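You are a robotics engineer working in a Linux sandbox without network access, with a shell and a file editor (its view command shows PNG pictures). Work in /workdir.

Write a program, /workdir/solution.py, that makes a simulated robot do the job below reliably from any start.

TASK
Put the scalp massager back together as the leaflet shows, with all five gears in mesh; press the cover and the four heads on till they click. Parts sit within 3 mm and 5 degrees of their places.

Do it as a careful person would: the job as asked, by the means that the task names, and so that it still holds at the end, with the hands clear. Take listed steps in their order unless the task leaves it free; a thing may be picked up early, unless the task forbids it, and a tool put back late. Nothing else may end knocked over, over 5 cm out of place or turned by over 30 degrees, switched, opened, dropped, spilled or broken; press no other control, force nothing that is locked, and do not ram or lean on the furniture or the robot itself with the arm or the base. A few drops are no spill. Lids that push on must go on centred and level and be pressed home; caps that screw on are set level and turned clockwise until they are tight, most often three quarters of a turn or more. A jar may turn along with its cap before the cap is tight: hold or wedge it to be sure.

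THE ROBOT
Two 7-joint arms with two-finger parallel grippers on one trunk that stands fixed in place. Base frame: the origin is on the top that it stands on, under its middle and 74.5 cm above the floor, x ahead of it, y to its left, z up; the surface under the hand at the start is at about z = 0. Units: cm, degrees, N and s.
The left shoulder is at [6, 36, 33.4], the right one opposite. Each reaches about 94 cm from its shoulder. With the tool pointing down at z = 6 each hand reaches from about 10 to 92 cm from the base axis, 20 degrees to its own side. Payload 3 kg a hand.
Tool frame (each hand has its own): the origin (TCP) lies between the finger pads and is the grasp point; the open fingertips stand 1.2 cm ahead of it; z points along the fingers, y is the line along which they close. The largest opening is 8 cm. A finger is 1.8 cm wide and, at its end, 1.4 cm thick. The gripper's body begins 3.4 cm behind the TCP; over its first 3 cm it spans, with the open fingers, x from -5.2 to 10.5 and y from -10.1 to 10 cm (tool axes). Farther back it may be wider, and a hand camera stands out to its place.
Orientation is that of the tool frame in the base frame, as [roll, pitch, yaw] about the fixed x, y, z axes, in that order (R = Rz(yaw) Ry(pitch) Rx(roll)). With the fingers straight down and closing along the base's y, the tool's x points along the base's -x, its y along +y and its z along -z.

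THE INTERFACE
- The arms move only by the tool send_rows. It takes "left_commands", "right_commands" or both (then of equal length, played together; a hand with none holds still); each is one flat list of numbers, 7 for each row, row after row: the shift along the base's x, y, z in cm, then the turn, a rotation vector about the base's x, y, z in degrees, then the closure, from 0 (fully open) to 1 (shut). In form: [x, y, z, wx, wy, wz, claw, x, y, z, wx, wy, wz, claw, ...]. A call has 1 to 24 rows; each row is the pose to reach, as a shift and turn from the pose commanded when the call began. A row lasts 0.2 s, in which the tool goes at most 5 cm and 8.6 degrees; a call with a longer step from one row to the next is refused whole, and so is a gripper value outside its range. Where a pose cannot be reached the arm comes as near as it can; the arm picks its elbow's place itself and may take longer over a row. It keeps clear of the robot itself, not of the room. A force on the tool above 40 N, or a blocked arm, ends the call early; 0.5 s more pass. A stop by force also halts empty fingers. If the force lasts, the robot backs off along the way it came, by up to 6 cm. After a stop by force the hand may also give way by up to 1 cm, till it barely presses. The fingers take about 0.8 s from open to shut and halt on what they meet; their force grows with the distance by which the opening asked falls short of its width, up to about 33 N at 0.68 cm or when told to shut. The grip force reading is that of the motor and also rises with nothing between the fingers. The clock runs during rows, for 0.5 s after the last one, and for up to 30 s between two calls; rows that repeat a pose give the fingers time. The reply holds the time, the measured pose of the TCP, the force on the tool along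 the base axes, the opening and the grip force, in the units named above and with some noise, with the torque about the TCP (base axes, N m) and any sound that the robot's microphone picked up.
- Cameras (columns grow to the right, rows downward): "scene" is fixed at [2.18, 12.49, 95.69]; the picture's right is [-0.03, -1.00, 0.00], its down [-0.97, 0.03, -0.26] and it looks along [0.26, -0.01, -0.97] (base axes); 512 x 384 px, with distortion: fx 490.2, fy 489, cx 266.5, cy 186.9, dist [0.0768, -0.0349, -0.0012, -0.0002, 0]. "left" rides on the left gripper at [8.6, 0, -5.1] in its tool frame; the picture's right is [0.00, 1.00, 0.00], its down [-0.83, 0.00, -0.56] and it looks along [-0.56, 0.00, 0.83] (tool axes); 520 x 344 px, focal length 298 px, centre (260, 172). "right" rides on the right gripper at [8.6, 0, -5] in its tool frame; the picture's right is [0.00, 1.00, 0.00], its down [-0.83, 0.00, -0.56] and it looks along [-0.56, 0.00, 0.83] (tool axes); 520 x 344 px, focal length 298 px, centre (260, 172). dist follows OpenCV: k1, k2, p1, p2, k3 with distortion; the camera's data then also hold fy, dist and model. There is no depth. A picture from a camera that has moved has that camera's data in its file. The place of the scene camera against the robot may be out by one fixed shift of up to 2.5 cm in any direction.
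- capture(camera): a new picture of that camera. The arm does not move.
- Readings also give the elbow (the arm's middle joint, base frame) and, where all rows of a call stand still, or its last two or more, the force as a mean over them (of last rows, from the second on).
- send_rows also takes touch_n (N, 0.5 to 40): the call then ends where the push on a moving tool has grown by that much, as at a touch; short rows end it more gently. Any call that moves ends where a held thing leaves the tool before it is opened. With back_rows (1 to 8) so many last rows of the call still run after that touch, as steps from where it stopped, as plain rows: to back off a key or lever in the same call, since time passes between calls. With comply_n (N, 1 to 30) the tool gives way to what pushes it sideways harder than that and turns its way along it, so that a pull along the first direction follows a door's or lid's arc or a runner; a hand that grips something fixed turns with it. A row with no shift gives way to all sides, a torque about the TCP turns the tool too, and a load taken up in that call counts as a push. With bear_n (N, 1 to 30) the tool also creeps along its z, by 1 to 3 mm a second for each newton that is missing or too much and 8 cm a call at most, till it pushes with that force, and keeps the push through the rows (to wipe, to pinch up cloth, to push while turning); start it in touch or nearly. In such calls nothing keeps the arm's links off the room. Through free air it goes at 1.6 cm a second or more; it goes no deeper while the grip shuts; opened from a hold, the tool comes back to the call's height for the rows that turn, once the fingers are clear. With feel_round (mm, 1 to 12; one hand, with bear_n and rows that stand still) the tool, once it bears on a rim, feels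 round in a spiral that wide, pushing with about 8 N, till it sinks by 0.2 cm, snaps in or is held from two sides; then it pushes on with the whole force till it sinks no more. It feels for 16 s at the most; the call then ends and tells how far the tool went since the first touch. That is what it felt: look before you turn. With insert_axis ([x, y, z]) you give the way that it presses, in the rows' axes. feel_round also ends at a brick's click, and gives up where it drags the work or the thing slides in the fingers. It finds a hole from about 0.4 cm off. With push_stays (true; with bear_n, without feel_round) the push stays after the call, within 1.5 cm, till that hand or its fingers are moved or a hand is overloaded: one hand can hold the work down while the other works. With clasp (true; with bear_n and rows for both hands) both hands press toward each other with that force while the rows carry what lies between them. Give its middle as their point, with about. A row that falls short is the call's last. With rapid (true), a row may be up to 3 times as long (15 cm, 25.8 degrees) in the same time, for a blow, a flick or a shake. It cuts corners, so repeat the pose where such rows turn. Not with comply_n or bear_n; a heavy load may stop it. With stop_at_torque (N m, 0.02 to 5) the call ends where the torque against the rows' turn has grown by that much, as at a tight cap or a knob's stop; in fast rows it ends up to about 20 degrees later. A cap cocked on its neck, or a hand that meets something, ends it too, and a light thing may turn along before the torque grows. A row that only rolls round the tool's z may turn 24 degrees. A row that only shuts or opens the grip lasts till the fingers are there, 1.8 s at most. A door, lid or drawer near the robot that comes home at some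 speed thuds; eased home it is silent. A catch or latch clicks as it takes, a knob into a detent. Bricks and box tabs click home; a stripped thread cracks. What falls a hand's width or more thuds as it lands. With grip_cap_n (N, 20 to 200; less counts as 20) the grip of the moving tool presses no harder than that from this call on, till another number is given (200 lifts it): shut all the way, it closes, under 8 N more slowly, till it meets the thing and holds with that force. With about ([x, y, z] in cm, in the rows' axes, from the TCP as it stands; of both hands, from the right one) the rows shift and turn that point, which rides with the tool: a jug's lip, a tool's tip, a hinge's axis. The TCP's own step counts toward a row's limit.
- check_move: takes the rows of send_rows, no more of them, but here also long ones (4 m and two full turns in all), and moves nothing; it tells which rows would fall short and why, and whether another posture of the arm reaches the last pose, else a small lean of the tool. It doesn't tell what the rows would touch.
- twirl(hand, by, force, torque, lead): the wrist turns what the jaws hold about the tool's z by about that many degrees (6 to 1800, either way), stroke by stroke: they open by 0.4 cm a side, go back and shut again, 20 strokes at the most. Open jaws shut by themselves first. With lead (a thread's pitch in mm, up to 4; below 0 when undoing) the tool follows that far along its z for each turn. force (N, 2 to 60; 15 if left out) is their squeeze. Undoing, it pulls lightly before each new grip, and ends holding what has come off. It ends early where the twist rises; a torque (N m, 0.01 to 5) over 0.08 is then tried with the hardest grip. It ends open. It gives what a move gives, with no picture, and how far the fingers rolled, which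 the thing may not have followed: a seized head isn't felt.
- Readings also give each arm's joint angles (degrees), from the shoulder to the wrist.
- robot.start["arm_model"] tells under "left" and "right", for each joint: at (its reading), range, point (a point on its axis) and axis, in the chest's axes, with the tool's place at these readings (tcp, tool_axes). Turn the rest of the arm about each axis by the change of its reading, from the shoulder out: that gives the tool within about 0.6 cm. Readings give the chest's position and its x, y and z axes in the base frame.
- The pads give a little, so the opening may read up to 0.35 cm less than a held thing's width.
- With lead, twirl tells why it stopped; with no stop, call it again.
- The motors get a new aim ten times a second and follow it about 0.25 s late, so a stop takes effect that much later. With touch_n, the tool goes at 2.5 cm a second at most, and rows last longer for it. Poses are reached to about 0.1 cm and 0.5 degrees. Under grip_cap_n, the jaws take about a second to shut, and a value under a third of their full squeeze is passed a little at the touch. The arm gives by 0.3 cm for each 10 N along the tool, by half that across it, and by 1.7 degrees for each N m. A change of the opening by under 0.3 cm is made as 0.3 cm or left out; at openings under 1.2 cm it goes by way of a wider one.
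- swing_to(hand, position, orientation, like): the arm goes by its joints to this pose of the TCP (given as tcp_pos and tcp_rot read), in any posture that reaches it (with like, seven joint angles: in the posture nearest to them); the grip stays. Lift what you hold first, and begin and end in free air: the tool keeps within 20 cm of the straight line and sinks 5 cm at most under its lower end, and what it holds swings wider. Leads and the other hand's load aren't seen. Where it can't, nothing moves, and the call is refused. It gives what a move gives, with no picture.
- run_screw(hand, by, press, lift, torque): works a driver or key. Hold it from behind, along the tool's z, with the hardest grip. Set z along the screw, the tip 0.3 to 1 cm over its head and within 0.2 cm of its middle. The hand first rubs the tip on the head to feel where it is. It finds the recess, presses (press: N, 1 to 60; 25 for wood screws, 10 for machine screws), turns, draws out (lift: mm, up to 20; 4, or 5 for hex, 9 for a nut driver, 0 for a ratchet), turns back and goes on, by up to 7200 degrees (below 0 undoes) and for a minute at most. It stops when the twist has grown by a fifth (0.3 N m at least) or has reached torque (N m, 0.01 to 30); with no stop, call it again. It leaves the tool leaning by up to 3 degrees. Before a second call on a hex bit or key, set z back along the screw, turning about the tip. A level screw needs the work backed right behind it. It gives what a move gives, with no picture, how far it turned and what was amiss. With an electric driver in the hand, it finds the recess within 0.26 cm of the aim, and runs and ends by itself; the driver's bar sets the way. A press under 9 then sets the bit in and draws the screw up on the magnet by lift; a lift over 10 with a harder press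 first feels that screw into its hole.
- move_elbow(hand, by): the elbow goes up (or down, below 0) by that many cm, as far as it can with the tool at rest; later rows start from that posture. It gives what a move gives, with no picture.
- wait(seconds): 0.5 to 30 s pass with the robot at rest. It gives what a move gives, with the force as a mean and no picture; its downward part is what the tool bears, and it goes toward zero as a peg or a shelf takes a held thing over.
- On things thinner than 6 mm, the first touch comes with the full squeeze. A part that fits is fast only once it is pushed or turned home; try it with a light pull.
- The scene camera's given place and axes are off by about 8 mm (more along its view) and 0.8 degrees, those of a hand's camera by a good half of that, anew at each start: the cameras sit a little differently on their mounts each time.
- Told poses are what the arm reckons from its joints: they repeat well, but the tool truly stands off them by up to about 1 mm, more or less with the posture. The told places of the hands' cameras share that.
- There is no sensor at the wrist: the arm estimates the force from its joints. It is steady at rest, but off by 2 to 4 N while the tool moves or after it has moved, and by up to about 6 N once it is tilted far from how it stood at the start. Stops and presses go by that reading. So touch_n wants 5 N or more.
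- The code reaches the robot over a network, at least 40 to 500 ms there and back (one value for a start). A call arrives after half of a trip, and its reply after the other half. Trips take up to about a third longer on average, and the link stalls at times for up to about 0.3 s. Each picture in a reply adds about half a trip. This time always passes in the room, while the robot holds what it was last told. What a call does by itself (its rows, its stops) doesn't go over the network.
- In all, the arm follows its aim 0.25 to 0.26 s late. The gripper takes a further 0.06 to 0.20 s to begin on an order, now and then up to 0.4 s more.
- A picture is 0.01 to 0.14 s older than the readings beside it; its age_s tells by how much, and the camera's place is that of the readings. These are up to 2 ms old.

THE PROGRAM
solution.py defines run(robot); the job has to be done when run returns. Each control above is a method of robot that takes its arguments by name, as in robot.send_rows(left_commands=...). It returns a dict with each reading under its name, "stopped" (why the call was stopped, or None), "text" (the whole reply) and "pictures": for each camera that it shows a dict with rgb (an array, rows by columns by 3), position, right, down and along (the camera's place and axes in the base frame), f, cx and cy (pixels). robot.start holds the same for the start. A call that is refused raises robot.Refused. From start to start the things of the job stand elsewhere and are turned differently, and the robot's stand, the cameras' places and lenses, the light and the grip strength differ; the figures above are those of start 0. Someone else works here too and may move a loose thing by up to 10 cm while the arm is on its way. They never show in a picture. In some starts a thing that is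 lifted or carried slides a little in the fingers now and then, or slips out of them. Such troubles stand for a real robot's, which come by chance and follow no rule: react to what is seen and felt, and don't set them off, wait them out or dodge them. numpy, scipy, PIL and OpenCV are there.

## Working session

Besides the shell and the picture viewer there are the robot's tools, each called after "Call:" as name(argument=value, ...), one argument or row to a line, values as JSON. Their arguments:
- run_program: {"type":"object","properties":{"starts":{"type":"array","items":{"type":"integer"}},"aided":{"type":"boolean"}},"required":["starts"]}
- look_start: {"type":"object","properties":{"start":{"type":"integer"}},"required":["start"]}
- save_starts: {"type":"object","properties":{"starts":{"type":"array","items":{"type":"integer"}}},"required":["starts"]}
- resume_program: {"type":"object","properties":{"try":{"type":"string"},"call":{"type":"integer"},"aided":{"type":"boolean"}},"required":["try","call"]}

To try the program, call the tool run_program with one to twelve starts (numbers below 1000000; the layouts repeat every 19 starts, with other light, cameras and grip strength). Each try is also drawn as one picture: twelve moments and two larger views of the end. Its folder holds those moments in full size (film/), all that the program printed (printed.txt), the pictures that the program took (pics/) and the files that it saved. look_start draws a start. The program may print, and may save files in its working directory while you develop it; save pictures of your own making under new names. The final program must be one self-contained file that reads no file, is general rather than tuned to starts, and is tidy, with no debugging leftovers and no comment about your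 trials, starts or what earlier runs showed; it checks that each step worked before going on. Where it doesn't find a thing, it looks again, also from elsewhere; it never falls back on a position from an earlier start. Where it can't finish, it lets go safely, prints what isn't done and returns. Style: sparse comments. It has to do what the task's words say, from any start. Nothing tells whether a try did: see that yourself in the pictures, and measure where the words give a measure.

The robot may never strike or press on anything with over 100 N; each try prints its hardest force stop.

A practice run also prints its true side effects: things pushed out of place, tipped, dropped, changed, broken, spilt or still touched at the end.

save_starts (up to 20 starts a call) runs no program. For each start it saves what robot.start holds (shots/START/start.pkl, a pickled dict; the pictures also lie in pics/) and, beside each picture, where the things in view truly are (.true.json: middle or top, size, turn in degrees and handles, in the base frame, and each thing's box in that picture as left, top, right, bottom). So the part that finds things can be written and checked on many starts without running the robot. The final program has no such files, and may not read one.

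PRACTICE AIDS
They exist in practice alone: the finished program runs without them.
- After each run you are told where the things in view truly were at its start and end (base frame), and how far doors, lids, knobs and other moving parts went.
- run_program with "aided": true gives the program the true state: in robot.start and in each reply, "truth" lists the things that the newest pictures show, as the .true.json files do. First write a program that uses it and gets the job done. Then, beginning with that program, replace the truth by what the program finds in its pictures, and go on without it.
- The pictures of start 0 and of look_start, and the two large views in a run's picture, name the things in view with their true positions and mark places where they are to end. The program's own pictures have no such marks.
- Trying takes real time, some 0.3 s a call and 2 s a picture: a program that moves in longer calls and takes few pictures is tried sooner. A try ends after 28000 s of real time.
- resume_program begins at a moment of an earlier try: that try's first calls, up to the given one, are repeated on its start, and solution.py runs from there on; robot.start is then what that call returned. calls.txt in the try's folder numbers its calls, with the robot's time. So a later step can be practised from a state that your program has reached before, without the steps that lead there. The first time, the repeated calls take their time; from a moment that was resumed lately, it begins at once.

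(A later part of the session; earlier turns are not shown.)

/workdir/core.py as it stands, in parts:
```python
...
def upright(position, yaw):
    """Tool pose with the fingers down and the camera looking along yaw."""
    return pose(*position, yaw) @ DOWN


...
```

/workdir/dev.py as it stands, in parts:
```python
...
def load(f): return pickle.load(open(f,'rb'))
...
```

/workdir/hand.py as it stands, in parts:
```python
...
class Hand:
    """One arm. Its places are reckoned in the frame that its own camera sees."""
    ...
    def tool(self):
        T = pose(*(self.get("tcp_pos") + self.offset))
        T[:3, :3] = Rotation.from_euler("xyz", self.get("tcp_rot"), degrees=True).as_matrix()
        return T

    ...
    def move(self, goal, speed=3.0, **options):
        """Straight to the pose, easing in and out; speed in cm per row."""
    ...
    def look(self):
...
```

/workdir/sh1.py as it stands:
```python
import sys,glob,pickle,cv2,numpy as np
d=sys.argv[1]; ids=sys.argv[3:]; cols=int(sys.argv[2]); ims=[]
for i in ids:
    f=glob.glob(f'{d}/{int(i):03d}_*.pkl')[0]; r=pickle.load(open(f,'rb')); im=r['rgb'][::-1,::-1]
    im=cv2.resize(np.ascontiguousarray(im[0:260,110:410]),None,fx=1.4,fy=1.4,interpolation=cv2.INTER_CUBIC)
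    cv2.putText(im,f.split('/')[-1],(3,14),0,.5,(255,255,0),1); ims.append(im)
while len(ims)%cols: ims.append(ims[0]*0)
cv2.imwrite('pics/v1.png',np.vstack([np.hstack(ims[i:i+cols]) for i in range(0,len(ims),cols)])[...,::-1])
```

Call:
resume_program(
  try="010_start0",
  call=210,
)

```text
start 0: the program ran to its end; ended at 370 s after 0 calls; force stops 1, the hardest at 40 N; side effects: ms head0 is still touched; picture: runs/012_start0/film.png
truly, at the start (base frame, cm): scalp massager middle [28.7, 15.2, 3.6], turned -86.0 degrees; motor gear middle [22.0, 26.3, 1.7], turned -79.0 degrees; shaft gear middle [29.9, 27.8, 2.7], turned -86.0 degrees; shaft gear middle [29.4, 35.3, 2.7], turned -75.0 degrees; shaft gear middle [37.4, 28.3, 2.7], turned -64.0 degrees; shaft gear middle [36.8, 35.8, 2.7], turned -53.0 degrees; gear cover middle [40.3, 0.0, 1.8], turned -82.0 degrees; massage head middle [22.6, 2.3, 2.3], turned -86.0 degrees; massage head middle [23.1, -4.7, 2.3], turned -66.0 degrees; massage head middle [29.6, 2.8, 2.3], turned -46.0 degrees; massage head middle [30.0, -4.2, 2.3], turned -26.0 degrees; leaflet middle [57.5, 17.2, 14.2], turned -86.0 degrees; work board middle [41.2, 16.1, 0.5], turned -86.0 degrees
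truly, at the end (base frame, cm): scalp massager middle [28.7, 15.4, 3.6], turned -86.0 degrees; shaft gear middle [30.9, 17.9, 6.3], turned -41.0 degrees; shaft gear middle [26.3, 17.5, 6.3], turned 79.0 degrees; shaft gear middle [26.6, 13.0, 6.3], turned -11.0 degrees; shaft gear middle [31.2, 13.3, 6.3], turned 79.0 degrees; gear cover middle [28.7, 15.4, 7.2], turned -86.0 degrees; massage head middle [30.9, 17.7, 11.8], turned -86.0 degrees; massage head middle [23.1, -4.7, 2.3], turned -66.0 degrees; massage head middle [30.0, -4.2, 2.3], turned -26.0 degrees; work board middle [41.2, 16.1, 0.5], turned -86.0 degrees; leaflet middle [57.5, 17.2, 14.2], turned -86.0 degrees
clock: 369.9
left_tcp_pos: [32.03, 58.01, 35.01]
left_tcp_rot: [179.9, 0.1, -180.0]
left_contact_force: [-0.7, -0.9, -0.1]
left_torque: [0.11, 0.01, 0.11]
left_gripper_width: 7.99
left_grasp_force: 0.1
left_joint angles: [-23.3, -40.0, -15.0, 151.6, -10.3, 67.7, -31.0]
left_elbow: [-7.91, 32.29, 62.72]
right_tcp_pos: [30.82, 17.66, 12.02]
right_tcp_rot: [-180.0, -0.2, -131.0]
right_contact_force: [1.9, 0.8, -0.7]
right_torque: [0.02, 0.11, -0.12]
right_gripper_width: 2.52
right_grasp_force: 32.4
right_joint angles: [23.4, 33.7, 42.9, 116.6, -33.6, 42.8, 38.3]
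right_elbow: [24.5, -21.88, 56.29]
right joints allow a turn about the tool's z of: [130.0, -260.0]
chest position: [-0.0, -0.0, 33.39]
chest axes: [[1.0, 0.0, 0.0], [0.0, 1.0, 0.0], [0.0, 0.0, 1.0]]
stops so far: 1, the hardest at 40 N
```

```bash
cd /workdir; cat > solution.py <<'EOF'
def run(robot):
    print([l for l in robot.start['text'].split('\n') if not l.startswith(('left','chest'))])
EOF
```

```text
(no output)
```

Call:
resume_program(
  try="010_start0",
  call=203,
)

```text
start 0: the program ran to its end; ended at 358 s after 0 calls; force stops 1, the hardest at 40 N; side effects: ms head0 is still touched; picture: runs/013_start0/film.png
truly, at the start (base frame, cm): scalp massager middle [28.7, 15.2, 3.6], turned -86.0 degrees; motor gear middle [22.0, 26.3, 1.7], turned -79.0 degrees; shaft gear middle [29.9, 27.8, 2.7], turned -86.0 degrees; shaft gear middle [29.4, 35.3, 2.7], turned -75.0 degrees; shaft gear middle [37.4, 28.3, 2.7], turned -64.0 degrees; shaft gear middle [36.8, 35.8, 2.7], turned -53.0 degrees; gear cover middle [40.3, 0.0, 1.8], turned -82.0 degrees; massage head middle [22.6, 2.3, 2.3], turned -86.0 degrees; massage head middle [23.1, -4.7, 2.3], turned -66.0 degrees; massage head middle [29.6, 2.8, 2.3], turned -46.0 degrees; massage head middle [30.0, -4.2, 2.3], turned -26.0 degrees; leaflet middle [57.5, 17.2, 14.2], turned -86.0 degrees; work board middle [41.2, 16.1, 0.5], turned -86.0 degrees
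truly, at the end (base frame, cm): scalp massager middle [28.7, 15.4, 3.6], turned -86.0 degrees; shaft gear middle [30.9, 17.9, 6.3], turned -41.0 degrees; shaft gear middle [26.3, 17.5, 6.3], turned 79.0 degrees; shaft gear middle [26.6, 13.0, 6.3], turned -11.0 degrees; shaft gear middle [31.2, 13.3, 6.3], turned 79.0 degrees; gear cover middle [28.7, 15.4, 7.2], turned -86.0 degrees; massage head middle [22.6, 2.3, 2.3], turned -86.0 degrees; massage head middle [23.1, -4.7, 2.3], turned -66.0 degrees; massage head middle [29.6, 2.8, 2.3], turned -46.0 degrees; massage head middle [30.0, -4.2, 2.3], turned -26.0 degrees; work board middle [41.2, 16.1, 0.5], turned -86.0 degrees; leaflet middle [57.5, 17.2, 14.2], turned -86.0 degrees
['clock: 358.1', 'right_tcp_pos: [22.6, 2.23, 2.53]', 'right_tcp_rot: [-180.0, -0.4, -131.1]', 'right_contact_force: [1.5, 0.0, -1.4]', 'right_mean force: [1.64, 0.14, -1.37]', 'right_torque: [0.01, 0.1, -0.1]', 'right_gripper_width: 2.52', 'right_grasp_force: 32.5', 'right_joint angles: [27.6, 25.9, 29.3, 146.6, -49.0, 16.3, 53.4]', 'right_elbow: [22.09, -23.01, 58.7]', "right joints allow a turn about the tool's z of: [150.0, -280.0]", 'stops so far: 1, the hardest at 40 N']
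```

Call:
resume_program(
  try="010_start0",
  call=200,
)

```text
start 0: the program ran to its end; ended at 354 s after 0 calls; force stops 1, the hardest at 40 N; side effects: none; picture: runs/014_start0/film.png
truly, at the start (base frame, cm): scalp massager middle [28.7, 15.2, 3.6], turned -86.0 degrees; motor gear middle [22.0, 26.3, 1.7], turned -79.0 degrees; shaft gear middle [29.9, 27.8, 2.7], turned -86.0 degrees; shaft gear middle [29.4, 35.3, 2.7], turned -75.0 degrees; shaft gear middle [37.4, 28.3, 2.7], turned -64.0 degrees; shaft gear middle [36.8, 35.8, 2.7], turned -53.0 degrees; gear cover middle [40.3, 0.0, 1.8], turned -82.0 degrees; massage head middle [22.6, 2.3, 2.3], turned -86.0 degrees; massage head middle [23.1, -4.7, 2.3], turned -66.0 degrees; massage head middle [29.6, 2.8, 2.3], turned -46.0 degrees; massage head middle [30.0, -4.2, 2.3], turned -26.0 degrees; leaflet middle [57.5, 17.2, 14.2], turned -86.0 degrees; work board middle [41.2, 16.1, 0.5], turned -86.0 degrees
truly, at the end (base frame, cm): scalp massager middle [28.7, 15.4, 3.6], turned -86.0 degrees; shaft gear middle [30.9, 17.9, 6.3], turned -41.0 degrees; shaft gear middle [26.3, 17.5, 6.3], turned 79.0 degrees; shaft gear middle [26.6, 13.0, 6.3], turned -11.0 degrees; shaft gear middle [31.2, 13.3, 6.3], turned 79.0 degrees; gear cover middle [28.7, 15.4, 7.2], turned -86.0 degrees; massage head middle [22.6, 2.3, 2.3], turned -86.0 degrees; massage head middle [23.1, -4.7, 2.3], turned -66.0 degrees; work board middle [41.2, 16.1, 0.5], turned -86.0 degrees; leaflet middle [57.5, 17.2, 14.2], turned -86.0 degrees
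['clock: 353.2', 'right_tcp_pos: [22.55, 2.24, 2.14]', 'right_tcp_rot: [-180.0, -0.4, -131.1]', 'right_contact_force: [2.3, 0.3, -1.0]', 'right_torque: [0.05, 0.18, -0.02]', 'right_gripper_width: 4.66', 'right_grasp_force: 0.2', 'right_joint angles: [28.4, 26.5, 28.4, 146.2, -50.0, 16.0, 54.2]', 'right_elbow: [22.3, -22.68, 58.39]', "right joints allow a turn about the tool's z of: [150.0, -280.0]", 'stops so far: 1, the hardest at 40 N', 'stopped in row 5 (right hand): the force on the tool passed its limit at 40 N (the readings are from after the stop); the commanded pose is now the measured one']
```

```bash
cd /workdir; cat > solution.py <<'EOF'
def run(robot):
    def s(tag,rows,c=1,**k):
        r=robot.send_rows(right_commands=[v for p in rows for v in (*p,0,0,0,c)],**k)
        print(tag,r['clock'],r['right_tcp_pos'],r['right_contact_force'],r.get('right_mean force'),r['right_gripper_width'],[l[:150] for l in r['text'].split('\n') if not l.startswith(('left','right_','chest','clock','right joints','stops so'))])
        return r
    print(robot.start['right_tcp_pos'])
    s('down',[(0,0,-.15*k) for k in range(1,9)],touch_n=7)
    for i in range(9):
        r=s('step',[(0,0,-.15)]*3)
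        if r.get('heard'): break
    s('step',[(0,0,-.15)]*3)
    s('back',[(0,0,.3)]*3)
    s('open',[(0,0,0)]*3,.58)
    s('up',[(0,0,1),(0,0,2),(0,0,3),(0,0,3)],.58)
EOF
```

```text
(no output)
```

Call:
resume_program(
  try="010_start0",
  call=220,
)

```text
start 0: the program ran to its end; ended at 404 s after 11 calls; force stops 0; side effects: none; picture: runs/015_start0/film.png
truly, at the start (base frame, cm): scalp massager middle [28.7, 15.2, 3.6], turned -86.0 degrees; motor gear middle [22.0, 26.3, 1.7], turned -79.0 degrees; shaft gear middle [29.9, 27.8, 2.7], turned -86.0 degrees; shaft gear middle [29.4, 35.3, 2.7], turned -75.0 degrees; shaft gear middle [37.4, 28.3, 2.7], turned -64.0 degrees; shaft gear middle [36.8, 35.8, 2.7], turned -53.0 degrees; gear cover middle [40.3, 0.0, 1.8], turned -82.0 degrees; massage head middle [22.6, 2.3, 2.3], turned -86.0 degrees; massage head middle [23.1, -4.7, 2.3], turned -66.0 degrees; massage head middle [29.6, 2.8, 2.3], turned -46.0 degrees; massage head middle [30.0, -4.2, 2.3], turned -26.0 degrees; leaflet middle [57.5, 17.2, 14.2], turned -86.0 degrees; work board middle [41.2, 16.1, 0.5], turned -86.0 degrees
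truly, at the end (base frame, cm): scalp massager middle [28.8, 15.5, 3.6], turned -86.0 degrees; shaft gear middle [26.3, 17.6, 6.3], turned 79.0 degrees; shaft gear middle [26.7, 13.0, 6.3], turned -11.0 degrees; shaft gear middle [31.2, 13.4, 6.3], turned 79.0 degrees; gear cover middle [28.8, 15.5, 7.2], turned -86.0 degrees; massage head middle [30.9, 18.0, 8.4], turned -86.0 degrees; massage head middle [23.1, -4.7, 2.3], turned -66.0 degrees; massage head middle [30.0, -4.2, 2.3], turned -26.0 degrees; work board middle [41.2, 16.1, 0.5], turned -86.0 degrees; leaflet middle [57.5, 17.2, 14.2], turned -86.0 degrees
[30.91, 17.92, 9.82]
down 386.9 [30.89, 17.89, 9.2] [1.6, -0.1, -1.1] None 2.52 ["stopped in row 7 (right hand): the force on the tool changed by as much as was asked; the commanded pose now lies on the row's line, as far along as t"]
step 388.5 [30.89, 17.88, 9.15] [1.0, -0.7, 0.7] [1.09, -0.74, 0.47] 2.52 []
step 390.2 [30.89, 17.88, 9.14] [0.7, -1.5, 3.8] [0.71, -1.62, 3.83] 2.52 []
step 392.0 [30.9, 17.89, 9.1] [0.5, -2.6, 5.8] [0.41, -2.53, 5.71] 2.52 []
step 393.7 [30.91, 17.91, 9.03] [0.3, -3.1, 8.9] [0.27, -3.07, 8.76] 2.52 []
step 395.4 [30.91, 17.93, 8.96] [-0.2, -4.0, 11.4] [-0.2, -4.06, 11.44] 2.52 []
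step 397.1 [30.92, 17.95, 8.63] [-0.3, -1.7, 5.5] [-0.09, -3.65, 10.85] 2.52 ['heard: snap']
step 398.7 [30.91, 17.95, 8.56] [-0.2, -2.3, 7.8] [-0.23, -2.43, 7.82] 2.52 []
back 400.4 [30.91, 17.95, 8.57] [0.6, -0.2, 1.5] [0.64, -0.22, 1.56] 2.52 []
open 402.2 [30.92, 17.93, 8.44] [1.4, 0.4, -2.4] [1.16, 0.31, -1.34] 3.31 []
up 404.1 [30.92, 17.84, 11.45] [0.8, 1.0, -1.7] None 3.31 []
```

```bash
cd /workdir; cat > exp4.py <<'EOF'

import pickle
def run(robot):
    L,R=Hand(robot,'left'),Hand(robot,'right')
    for h,y in ((L,58),(R,15)):
        h.move(upright([*h.tool[:2,3],36],0)); h.move(upright([32,y,36],0))
    for k,(p,yaw) in enumerate((([22,15,28],0),([26,28,22],20),([26,2,22],0))):
        R.move(upright(p,yaw)); v=R.look()
        pickle.dump(dict(rgb=v.rgb,told=v.told,tool=v.tool,C=R.correction,w=R.width),open(f'{k:03d}_survey.pkl','wb'))
EOF
cat core.py hand.py exp4.py > solution.py
```

```text
(no output)
```

Call:
run_program(
  starts=[1,3,4,5,6,7,8,9,10,11],
  aided=true,
)

```text
start 1: the program ran to its end; ended at 19 s after 10 calls; force stops 0; side effects: none; picture: runs/016_start1/film.png
truly, at the start (base frame, cm): scalp massager middle [35.2, 14.4, 3.6], turned -91.0 degrees; motor gear middle [29.4, 26.0, 1.7], turned -84.0 degrees; shaft gear middle [37.4, 26.9, 2.7], turned -91.0 degrees; shaft gear middle [37.5, 34.4, 2.7], turned -80.0 degrees; shaft gear middle [44.9, 26.8, 2.7], turned -69.0 degrees; shaft gear middle [45.0, 34.3, 2.7], turned -58.0 degrees; gear cover middle [45.5, -1.8, 1.8], turned -87.0 degrees; massage head middle [28.0, 2.0, 2.3], turned -91.0 degrees; massage head middle [27.9, -5.0, 2.3], turned -71.0 degrees; massage head middle [35.0, 1.9, 2.3], turned -51.0 degrees; massage head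 middle [34.9, -5.1, 2.3], turned -31.0 degrees; leaflet middle [64.1, 13.9, 14.2], turned -91.0 degrees; work board middle [47.7, 14.2, 0.5], turned -91.0 degrees
truly, at the end (base frame, cm): scalp massager middle [35.2, 14.4, 3.6], turned -91.0 degrees; motor gear middle [29.4, 26.0, 1.7], turned -84.0 degrees; shaft gear middle [37.4, 26.9, 2.7], turned -91.0 degrees; shaft gear middle [37.5, 34.4, 2.7], turned -80.0 degrees; shaft gear middle [44.9, 26.8, 2.7], turned -69.0 degrees; shaft gear middle [45.0, 34.3, 2.7], turned -58.0 degrees; gear cover middle [45.5, -1.8, 1.8], turned -87.0 degrees; massage head middle [28.0, 2.0, 2.3], turned -91.0 degrees; massage head middle [27.9, -5.0, 2.3], turned -71.0 degrees; massage head middle [35.0, 1.9, 2.3], turned -51.0 degrees; massage head middle [34.9, -5.1, 2.3], turned -31.0 degrees; work board middle [47.7, 14.2, 0.5], turned -91.0 degrees; leaflet middle [64.1, 13.9, 14.2], turned -91.0 degrees

start 3: the program ran to its end; ended at 15 s after 10 calls; force stops 0; side effects: none; picture: runs/016_start3/film.png
truly, at the start (base frame, cm): scalp massager middle [34.6, 14.4, 3.6], turned -92.0 degrees; motor gear middle [29.0, 26.1, 1.7], turned -85.0 degrees; shaft gear middle [37.0, 26.9, 2.7], turned -92.0 degrees; shaft gear middle [37.3, 34.4, 2.7], turned -81.0 degrees; shaft gear middle [44.5, 26.6, 2.7], turned -70.0 degrees; shaft gear middle [44.8, 34.1, 2.7], turned -59.0 degrees; gear cover middle [44.6, -1.9, 1.8], turned -88.0 degrees; massage head middle [27.2, 2.2, 2.3], turned -92.0 degrees; massage head middle [27.0, -4.8, 2.3], turned -72.0 degrees; massage head middle [34.2, 1.9, 2.3], turned -52.0 degrees; massage head middle [34.0, -5.1, 2.3], turned -32.0 degrees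; leaflet middle [63.5, 13.5, 14.2], turned -92.0 degrees; work board middle [47.1, 14.0, 0.5], turned -92.0 degrees
truly, at the end (base frame, cm): scalp massager middle [34.6, 14.4, 3.6], turned -92.0 degrees; motor gear middle [29.0, 26.1, 1.7], turned -85.0 degrees; shaft gear middle [37.0, 26.9, 2.7], turned -92.0 degrees; shaft gear middle [37.3, 34.4, 2.7], turned -81.0 degrees; shaft gear middle [44.5, 26.6, 2.7], turned -70.0 degrees; shaft gear middle [44.8, 34.1, 2.7], turned -59.0 degrees; gear cover middle [44.6, -1.9, 1.8], turned -88.0 degrees; massage head middle [27.2, 2.2, 2.3], turned -92.0 degrees; massage head middle [27.0, -4.8, 2.3], turned -72.0 degrees; massage head middle [34.2, 1.9, 2.3], turned -52.0 degrees; massage head middle [34.0, -5.1, 2.3], turned -32.0 degrees; work board middle [47.1, 14.0, 0.5], turned -92.0 degrees; leaflet middle [63.5, 13.5, 14.2], turned -92.0 degrees

start 4: the program ran to its end; ended at 15 s after 10 calls; force stops 0; side effects: none; picture: runs/016_start4/film.png
truly, at the start (base frame, cm): scalp massager middle [30.6, 15.0, 3.6], turned -83.0 degrees; motor gear middle [23.2, 25.6, 1.7], turned -76.0 degrees; shaft gear middle [31.0, 27.6, 2.7], turned -83.0 degrees; shaft gear middle [30.1, 35.1, 2.7], turned -72.0 degrees; shaft gear middle [38.5, 28.6, 2.7], turned -61.0 degrees; shaft gear middle [37.5, 36.0, 2.7], turned -50.0 degrees; gear cover middle [43.1, 0.4, 1.8], turned -79.0 degrees; massage head middle [25.3, 1.7, 2.3], turned -83.0 degrees; massage head middle [26.2, -5.3, 2.3], turned -63.0 degrees; massage head middle [32.2, 2.6, 2.3], turned -43.0 degrees; massage head middle [33.1, -4.4, 2.3], turned -23.0 degrees; leaflet middle [59.3, 18.6, 14.2], turned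 -83.0 degrees; work board middle [43.0, 16.6, 0.5], turned -83.0 degrees
truly, at the end (base frame, cm): scalp massager middle [30.6, 15.0, 3.6], turned -83.0 degrees; motor gear middle [23.2, 25.6, 1.7], turned -76.0 degrees; shaft gear middle [31.0, 27.6, 2.7], turned -83.0 degrees; shaft gear middle [30.1, 35.1, 2.7], turned -72.0 degrees; shaft gear middle [38.5, 28.6, 2.7], turned -61.0 degrees; shaft gear middle [37.5, 36.0, 2.7], turned -50.0 degrees; gear cover middle [43.1, 0.4, 1.8], turned -79.0 degrees; massage head middle [25.3, 1.7, 2.3], turned -83.0 degrees; massage head middle [26.2, -5.3, 2.3], turned -63.0 degrees; massage head middle [32.2, 2.6, 2.3], turned -43.0 degrees; massage head middle [33.1, -4.4, 2.3], turned -23.0 degrees; work board middle [43.0, 16.6, 0.5], turned -83.0 degrees; leaflet middle [59.3, 18.6, 14.2], turned -83.0 degrees

start 5: the program ran to its end; ended at 18 s after 10 calls; force stops 0; side effects: none; picture: runs/016_start5/film.png
truly, at the start (base frame, cm): scalp massager middle [34.7, 14.4, 3.6], turned -91.0 degrees; motor gear middle [28.8, 26.0, 1.7], turned -84.0 degrees; shaft gear middle [36.8, 26.9, 2.7], turned -91.0 degrees; shaft gear middle [37.0, 34.4, 2.7], turned -80.0 degrees; shaft gear middle [44.3, 26.8, 2.7], turned -69.0 degrees; shaft gear middle [44.5, 34.3, 2.7], turned -58.0 degrees; gear cover middle [44.9, -1.7, 1.8], turned -87.0 degrees; massage head middle [27.5, 2.0, 2.3], turned -91.0 degrees; massage head middle [27.4, -5.0, 2.3], turned -71.0 degrees; massage head middle [34.5, 1.9, 2.3], turned -51.0 degrees; massage head middle [34.4, -5.1, 2.3], turned -31.0 degrees; leaflet middle [63.5, 14.0, 14.2], turned -91.0 degrees; work board middle [47.2, 14.2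, 0.5], turned -91.0 degrees
truly, at the end (base frame, cm): scalp massager middle [34.7, 14.4, 3.6], turned -91.0 degrees; motor gear middle [28.8, 26.0, 1.7], turned -84.0 degrees; shaft gear middle [36.8, 26.9, 2.7], turned -91.0 degrees; shaft gear middle [37.0, 34.4, 2.7], turned -80.0 degrees; shaft gear middle [44.3, 26.8, 2.7], turned -69.0 degrees; shaft gear middle [44.5, 34.3, 2.7], turned -58.0 degrees; gear cover middle [44.9, -1.7, 1.8], turned -87.0 degrees; massage head middle [27.5, 2.0, 2.3], turned -91.0 degrees; massage head middle [27.4, -5.0, 2.3], turned -71.0 degrees; massage head middle [34.5, 1.9, 2.3], turned -51.0 degrees; massage head middle [34.4, -5.1, 2.3], turned -31.0 degrees; work board middle [47.2, 14.2, 0.5], turned -91.0 degrees; leaflet middle [63.5, 14.0, 14.2], turned -91.0 degrees

start 6: the program ran to its end; ended at 16 s after 10 calls; force stops 0; side effects: none; picture: runs/016_start6/film.png
truly, at the start (base frame, cm): scalp massager middle [32.1, 15.2, 3.6], turned -84.0 degrees; motor gear middle [25.0, 26.0, 1.7], turned -77.0 degrees; shaft gear middle [32.9, 27.8, 2.7], turned -84.0 degrees; shaft gear middle [32.1, 35.3, 2.7], turned -73.0 degrees; shaft gear middle [40.3, 28.6, 2.7], turned -62.0 degrees; shaft gear middle [39.6, 36.0, 2.7], turned -51.0 degrees; gear cover middle [44.2, 0.3, 1.8], turned -80.0 degrees; massage head middle [26.5, 2.0, 2.3], turned -84.0 degrees; massage head middle [27.2, -4.9, 2.3], turned -64.0 degrees; massage head middle [33.4, 2.7, 2.3], turned -44.0 degrees; massage head middle [34.1, -4.2, 2.3], turned -24.0 degrees; leaflet middle [60.9, 18.1, 14.2], turned -84.0 degrees; work board middle [44.6, 16.4, 0.5], turned -84.0 degrees
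truly, at the end (base frame, cm): scalp massager middle [32.1, 15.2, 3.6], turned -84.0 degrees; motor gear middle [25.0, 26.0, 1.7], turned -77.0 degrees; shaft gear middle [32.9, 27.8, 2.7], turned -84.0 degrees; shaft gear middle [32.1, 35.3, 2.7], turned -73.0 degrees; shaft gear middle [40.3, 28.6, 2.7], turned -62.0 degrees; shaft gear middle [39.6, 36.0, 2.7], turned -51.0 degrees; gear cover middle [44.2, 0.3, 1.8], turned -80.0 degrees; massage head middle [26.5, 2.0, 2.3], turned -84.0 degrees; massage head middle [27.2, -4.9, 2.3], turned -64.0 degrees; massage head middle [33.4, 2.7, 2.3], turned -44.0 degrees; massage head middle [34.1, -4.2, 2.3], turned -24.0 degrees; work board middle [44.6, 16.4, 0.5], turned -84.0 degrees; leaflet middle [60.9, 18.1, 14.2], turned -84.0 degrees

start 7: the program ran to its end; ended at 17 s after 10 calls; force stops 0; side effects: none; picture: runs/016_start7/film.png
truly, at the start (base frame, cm): scalp massager middle [32.6, 15.0, 3.6], turned -88.0 degrees; motor gear middle [26.1, 26.3, 1.7], turned -81.0 degrees; shaft gear middle [34.1, 27.6, 2.7], turned -88.0 degrees; shaft gear middle [33.8, 35.1, 2.7], turned -77.0 degrees; shaft gear middle [41.6, 27.9, 2.7], turned -66.0 degrees; shaft gear middle [41.3, 35.4, 2.7], turned -55.0 degrees; gear cover middle [43.8, -0.5, 1.8], turned -84.0 degrees; massage head middle [26.1, 2.2, 2.3], turned -88.0 degrees; massage head middle [26.4, -4.8, 2.3], turned -68.0 degrees; massage head middle [33.1, 2.5, 2.3], turned -48.0 degrees; massage head middle [33.4, -4.5, 2.3], turned -28.0 degrees; leaflet middle [61.5, 16.2, 14.2], turned -88.0 degrees; work board middle [45.1, 15.5, 0.5], turned -88.0 degrees
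truly, at the end (base frame, cm): scalp massager middle [32.6, 15.0, 3.6], turned -88.0 degrees; motor gear middle [26.1, 26.3, 1.7], turned -81.0 degrees; shaft gear middle [34.1, 27.6, 2.7], turned -88.0 degrees; shaft gear middle [41.6, 27.9, 2.7], turned -66.0 degrees; shaft gear middle [41.3, 35.4, 2.7], turned -55.0 degrees; gear cover middle [43.8, -0.5, 1.8], turned -84.0 degrees; massage head middle [26.1, 2.2, 2.3], turned -88.0 degrees; massage head middle [26.4, -4.8, 2.3], turned -68.0 degrees; massage head middle [33.1, 2.5, 2.3], turned -48.0 degrees; massage head middle [33.4, -4.5, 2.3], turned -28.0 degrees; work board middle [45.1, 15.5, 0.5], turned -88.0 degrees; leaflet middle [61.5, 16.2, 14.2], turned -88.0 degrees

start 8: the program ran to its end; ended at 17 s after 10 calls; force stops 0; side effects: none; picture: runs/016_start8/film.png
truly, at the start (base frame, cm): scalp massager middle [34.3, 14.3, 3.6], turned -91.0 degrees; motor gear middle [28.4, 25.9, 1.7], turned -84.0 degrees; shaft gear middle [36.4, 26.8, 2.7], turned -91.0 degrees; shaft gear middle [36.5, 34.3, 2.7], turned -80.0 degrees; shaft gear middle [43.9, 26.7, 2.7], turned -69.0 degrees; shaft gear middle [44.0, 34.2, 2.7], turned -58.0 degrees; gear cover middle [44.5, -1.8, 1.8], turned -87.0 degrees; massage head middle [27.1, 1.9, 2.3], turned -91.0 degrees; massage head middle [27.0, -5.1, 2.3], turned -71.0 degrees; massage head middle [34.1, 1.8, 2.3], turned -51.0 degrees; massage head middle [34.0, -5.2, 2.3], turned -31.0 degrees; leaflet middle [63.1, 13.9, 14.2], turned -91.0 degrees; work board middle [46.8, 14.1, 0.5], turned -91.0 degrees
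truly, at the end (base frame, cm): scalp massager middle [34.3, 14.3, 3.6], turned -91.0 degrees; motor gear middle [28.4, 25.9, 1.7], turned -84.0 degrees; shaft gear middle [36.4, 26.8, 2.7], turned -91.0 degrees; shaft gear middle [36.5, 34.3, 2.7], turned -80.0 degrees; shaft gear middle [43.9, 26.7, 2.7], turned -69.0 degrees; shaft gear middle [44.0, 34.2, 2.7], turned -58.0 degrees; gear cover middle [44.5, -1.8, 1.8], turned -87.0 degrees; massage head middle [27.1, 1.9, 2.3], turned -91.0 degrees; massage head middle [27.0, -5.1, 2.3], turned -71.0 degrees; massage head middle [34.1, 1.8, 2.3], turned -51.0 degrees; massage head middle [34.0, -5.2, 2.3], turned -31.0 degrees; work board middle [46.8, 14.1, 0.5], turned -91.0 degrees; leaflet middle [63.1, 13.9, 14.2], turned -91.0 degrees

start 9: the program ran to its end; ended at 17 s after 10 calls; force stops 0; side effects: none; picture: runs/016_start9/film.png
truly, at the start (base frame, cm): scalp massager middle [31.4, 15.2, 3.6], turned -84.0 degrees; motor gear middle [24.3, 26.0, 1.7], turned -77.0 degrees; shaft gear middle [32.2, 27.8, 2.7], turned -84.0 degrees; shaft gear middle [31.4, 35.3, 2.7], turned -73.0 degrees; shaft gear middle [39.6, 28.6, 2.7], turned -62.0 degrees; shaft gear middle [38.9, 36.0, 2.7], turned -51.0 degrees; gear cover middle [43.4, 0.3, 1.8], turned -80.0 degrees; massage head middle [25.7, 2.1, 2.3], turned -84.0 degrees; massage head middle [26.4, -4.9, 2.3], turned -64.0 degrees; massage head middle [32.6, 2.7, 2.3], turned -44.0 degrees; massage head middle [33.3, -4.2, 2.3], turned -24.0 degrees; leaflet middle [60.1, 18.0, 14.2], turned -84.0 degrees; work board middle [43.8, 16.4, 0.5], turned -84.0 degrees
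truly, at the end (base frame, cm): scalp massager middle [31.4, 15.2, 3.6], turned -84.0 degrees; motor gear middle [24.3, 26.0, 1.7], turned -77.0 degrees; shaft gear middle [32.2, 27.8, 2.7], turned -84.0 degrees; shaft gear middle [31.4, 35.3, 2.7], turned -73.0 degrees; shaft gear middle [39.6, 28.6, 2.7], turned -62.0 degrees; shaft gear middle [38.9, 36.0, 2.7], turned -51.0 degrees; gear cover middle [43.4, 0.3, 1.8], turned -80.0 degrees; massage head middle [25.7, 2.1, 2.3], turned -84.0 degrees; massage head middle [26.4, -4.9, 2.3], turned -64.0 degrees; massage head middle [32.6, 2.7, 2.3], turned -44.0 degrees; massage head middle [33.3, -4.2, 2.3], turned -24.0 degrees; work board middle [43.8, 16.4, 0.5], turned -84.0 degrees; leaflet middle [60.1, 18.0, 14.2], turned -84.0 degrees

start 10: the program ran to its end; ended at 18 s after 10 calls; force stops 0; side effects: none; picture: runs/016_start10/film.png
truly, at the start (base frame, cm): scalp massager middle [32.4, 14.5, 3.6], turned -87.0 degrees; motor gear middle [25.9, 25.7, 1.7], turned -80.0 degrees; shaft gear middle [33.8, 27.1, 2.7], turned -87.0 degrees; shaft gear middle [33.5, 34.6, 2.7], turned -76.0 degrees; shaft gear middle [41.3, 27.5, 2.7], turned -65.0 degrees; shaft gear middle [40.9, 34.9, 2.7], turned -54.0 degrees; gear cover middle [43.7, -1.0, 1.8], turned -83.0 degrees; massage head middle [26.1, 1.7, 2.3], turned -87.0 degrees; massage head middle [26.4, -5.3, 2.3], turned -67.0 degrees; massage head middle [33.1, 2.0, 2.3], turned -47.0 degrees; massage head middle [33.4, -5.0, 2.3], turned -27.0 degrees; leaflet middle [61.3, 15.9, 14.2], turned -87.0 degrees; work board middle [44.9, 15.1, 0.5], turned -87.0 degrees
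truly, at the end (base frame, cm): scalp massager middle [32.4, 14.5, 3.6], turned -87.0 degrees; motor gear middle [25.9, 25.7, 1.7], turned -80.0 degrees; shaft gear middle [33.8, 27.1, 2.7], turned -87.0 degrees; shaft gear middle [33.5, 34.6, 2.7], turned -76.0 degrees; shaft gear middle [41.3, 27.5, 2.7], turned -65.0 degrees; shaft gear middle [40.9, 34.9, 2.7], turned -54.0 degrees; gear cover middle [43.7, -1.0, 1.8], turned -83.0 degrees; massage head middle [26.1, 1.7, 2.3], turned -87.0 degrees; massage head middle [26.4, -5.3, 2.3], turned -67.0 degrees; massage head middle [33.1, 2.0, 2.3], turned -47.0 degrees; massage head middle [33.4, -5.0, 2.3], turned -27.0 degrees; work board middle [44.9, 15.1, 0.5], turned -87.0 degrees; leaflet middle [61.3, 15.9, 14.2], turned -87.0 degrees

start 11: the program ran to its end; ended at 18 s after 10 calls; force stops 0; side effects: none; picture: runs/016_start11/film.png
truly, at the start (base frame, cm): scalp massager middle [32.3, 14.4, 3.6], turned -85.0 degrees; motor gear middle [25.4, 25.3, 1.7], turned -78.0 degrees; shaft gear middle [33.2, 27.0, 2.7], turned -85.0 degrees; shaft gear middle [32.6, 34.5, 2.7], turned -74.0 degrees; shaft gear middle [40.7, 27.7, 2.7], turned -63.0 degrees; shaft gear middle [40.1, 35.2, 2.7], turned -52.0 degrees; gear cover middle [44.2, -0.6, 1.8], turned -81.0 degrees; massage head middle [26.5, 1.3, 2.3], turned -85.0 degrees; massage head middle [27.1, -5.6, 2.3], turned -65.0 degrees; massage head middle [33.4, 2.0, 2.3], turned -45.0 degrees; massage head middle [34.1, -5.0, 2.3], turned -25.0 degrees; leaflet middle [61.1, 16.9, 14.2], turned -85.0 degrees; work board middle [44.8, 15.5, 0.5], turned -85.0 degrees
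truly, at the end (base frame, cm): scalp massager middle [32.3, 14.4, 3.6], turned -85.0 degrees; motor gear middle [25.4, 25.3, 1.7], turned -78.0 degrees; shaft gear middle [33.2, 27.0, 2.7], turned -85.0 degrees; shaft gear middle [32.6, 34.5, 2.7], turned -74.0 degrees; shaft gear middle [40.7, 27.7, 2.7], turned -63.0 degrees; shaft gear middle [40.1, 35.2, 2.7], turned -52.0 degrees; gear cover middle [44.2, -0.6, 1.8], turned -81.0 degrees; massage head middle [26.5, 1.3, 2.3], turned -85.0 degrees; massage head middle [27.1, -5.6, 2.3], turned -65.0 degrees; massage head middle [33.4, 2.0, 2.3], turned -45.0 degrees; massage head middle [34.1, -5.0, 2.3], turned -25.0 degrees; work board middle [44.8, 15.5, 0.5], turned -85.0 degrees; leaflet middle [61.1, 16.9, 14.2], turned -85.0 degrees
```

```bash
cd /workdir; python3 - <<'EOF'
import pickle,cv2,numpy as np
ims=[pickle.load(open(f'runs/016_start{k}/000_survey.pkl','rb'))['rgb'][::-1,::-1] for k in (1,3,4,5,6,7,8,9,10)]
cv2.imwrite('pics/v1.png',np.vstack([np.hstack(ims[i:i+3]) for i in range(0,9,3)])[...,::-1])
EOF
```

```text
(no output)
```

View /workdir/pics/v1.png

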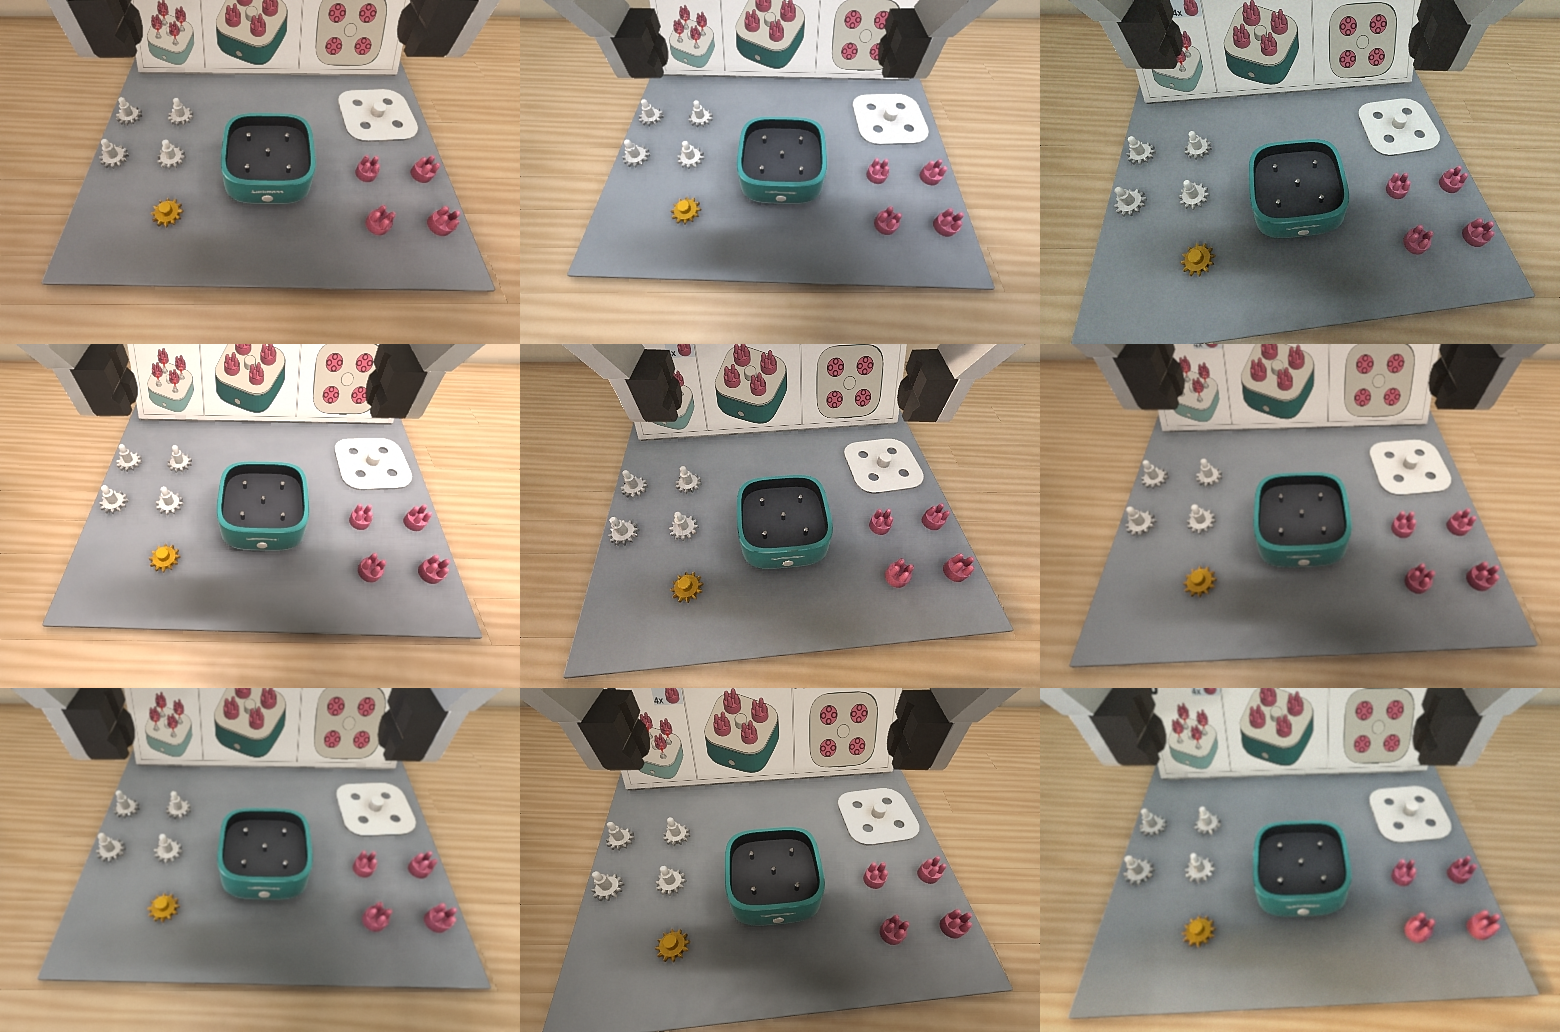

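```bash
cd /workdir; python3 sh1.py runs/010_start0 4 8 10 21 22 24 25 28 29 31 32 33 38
```

```text
(no output)
```

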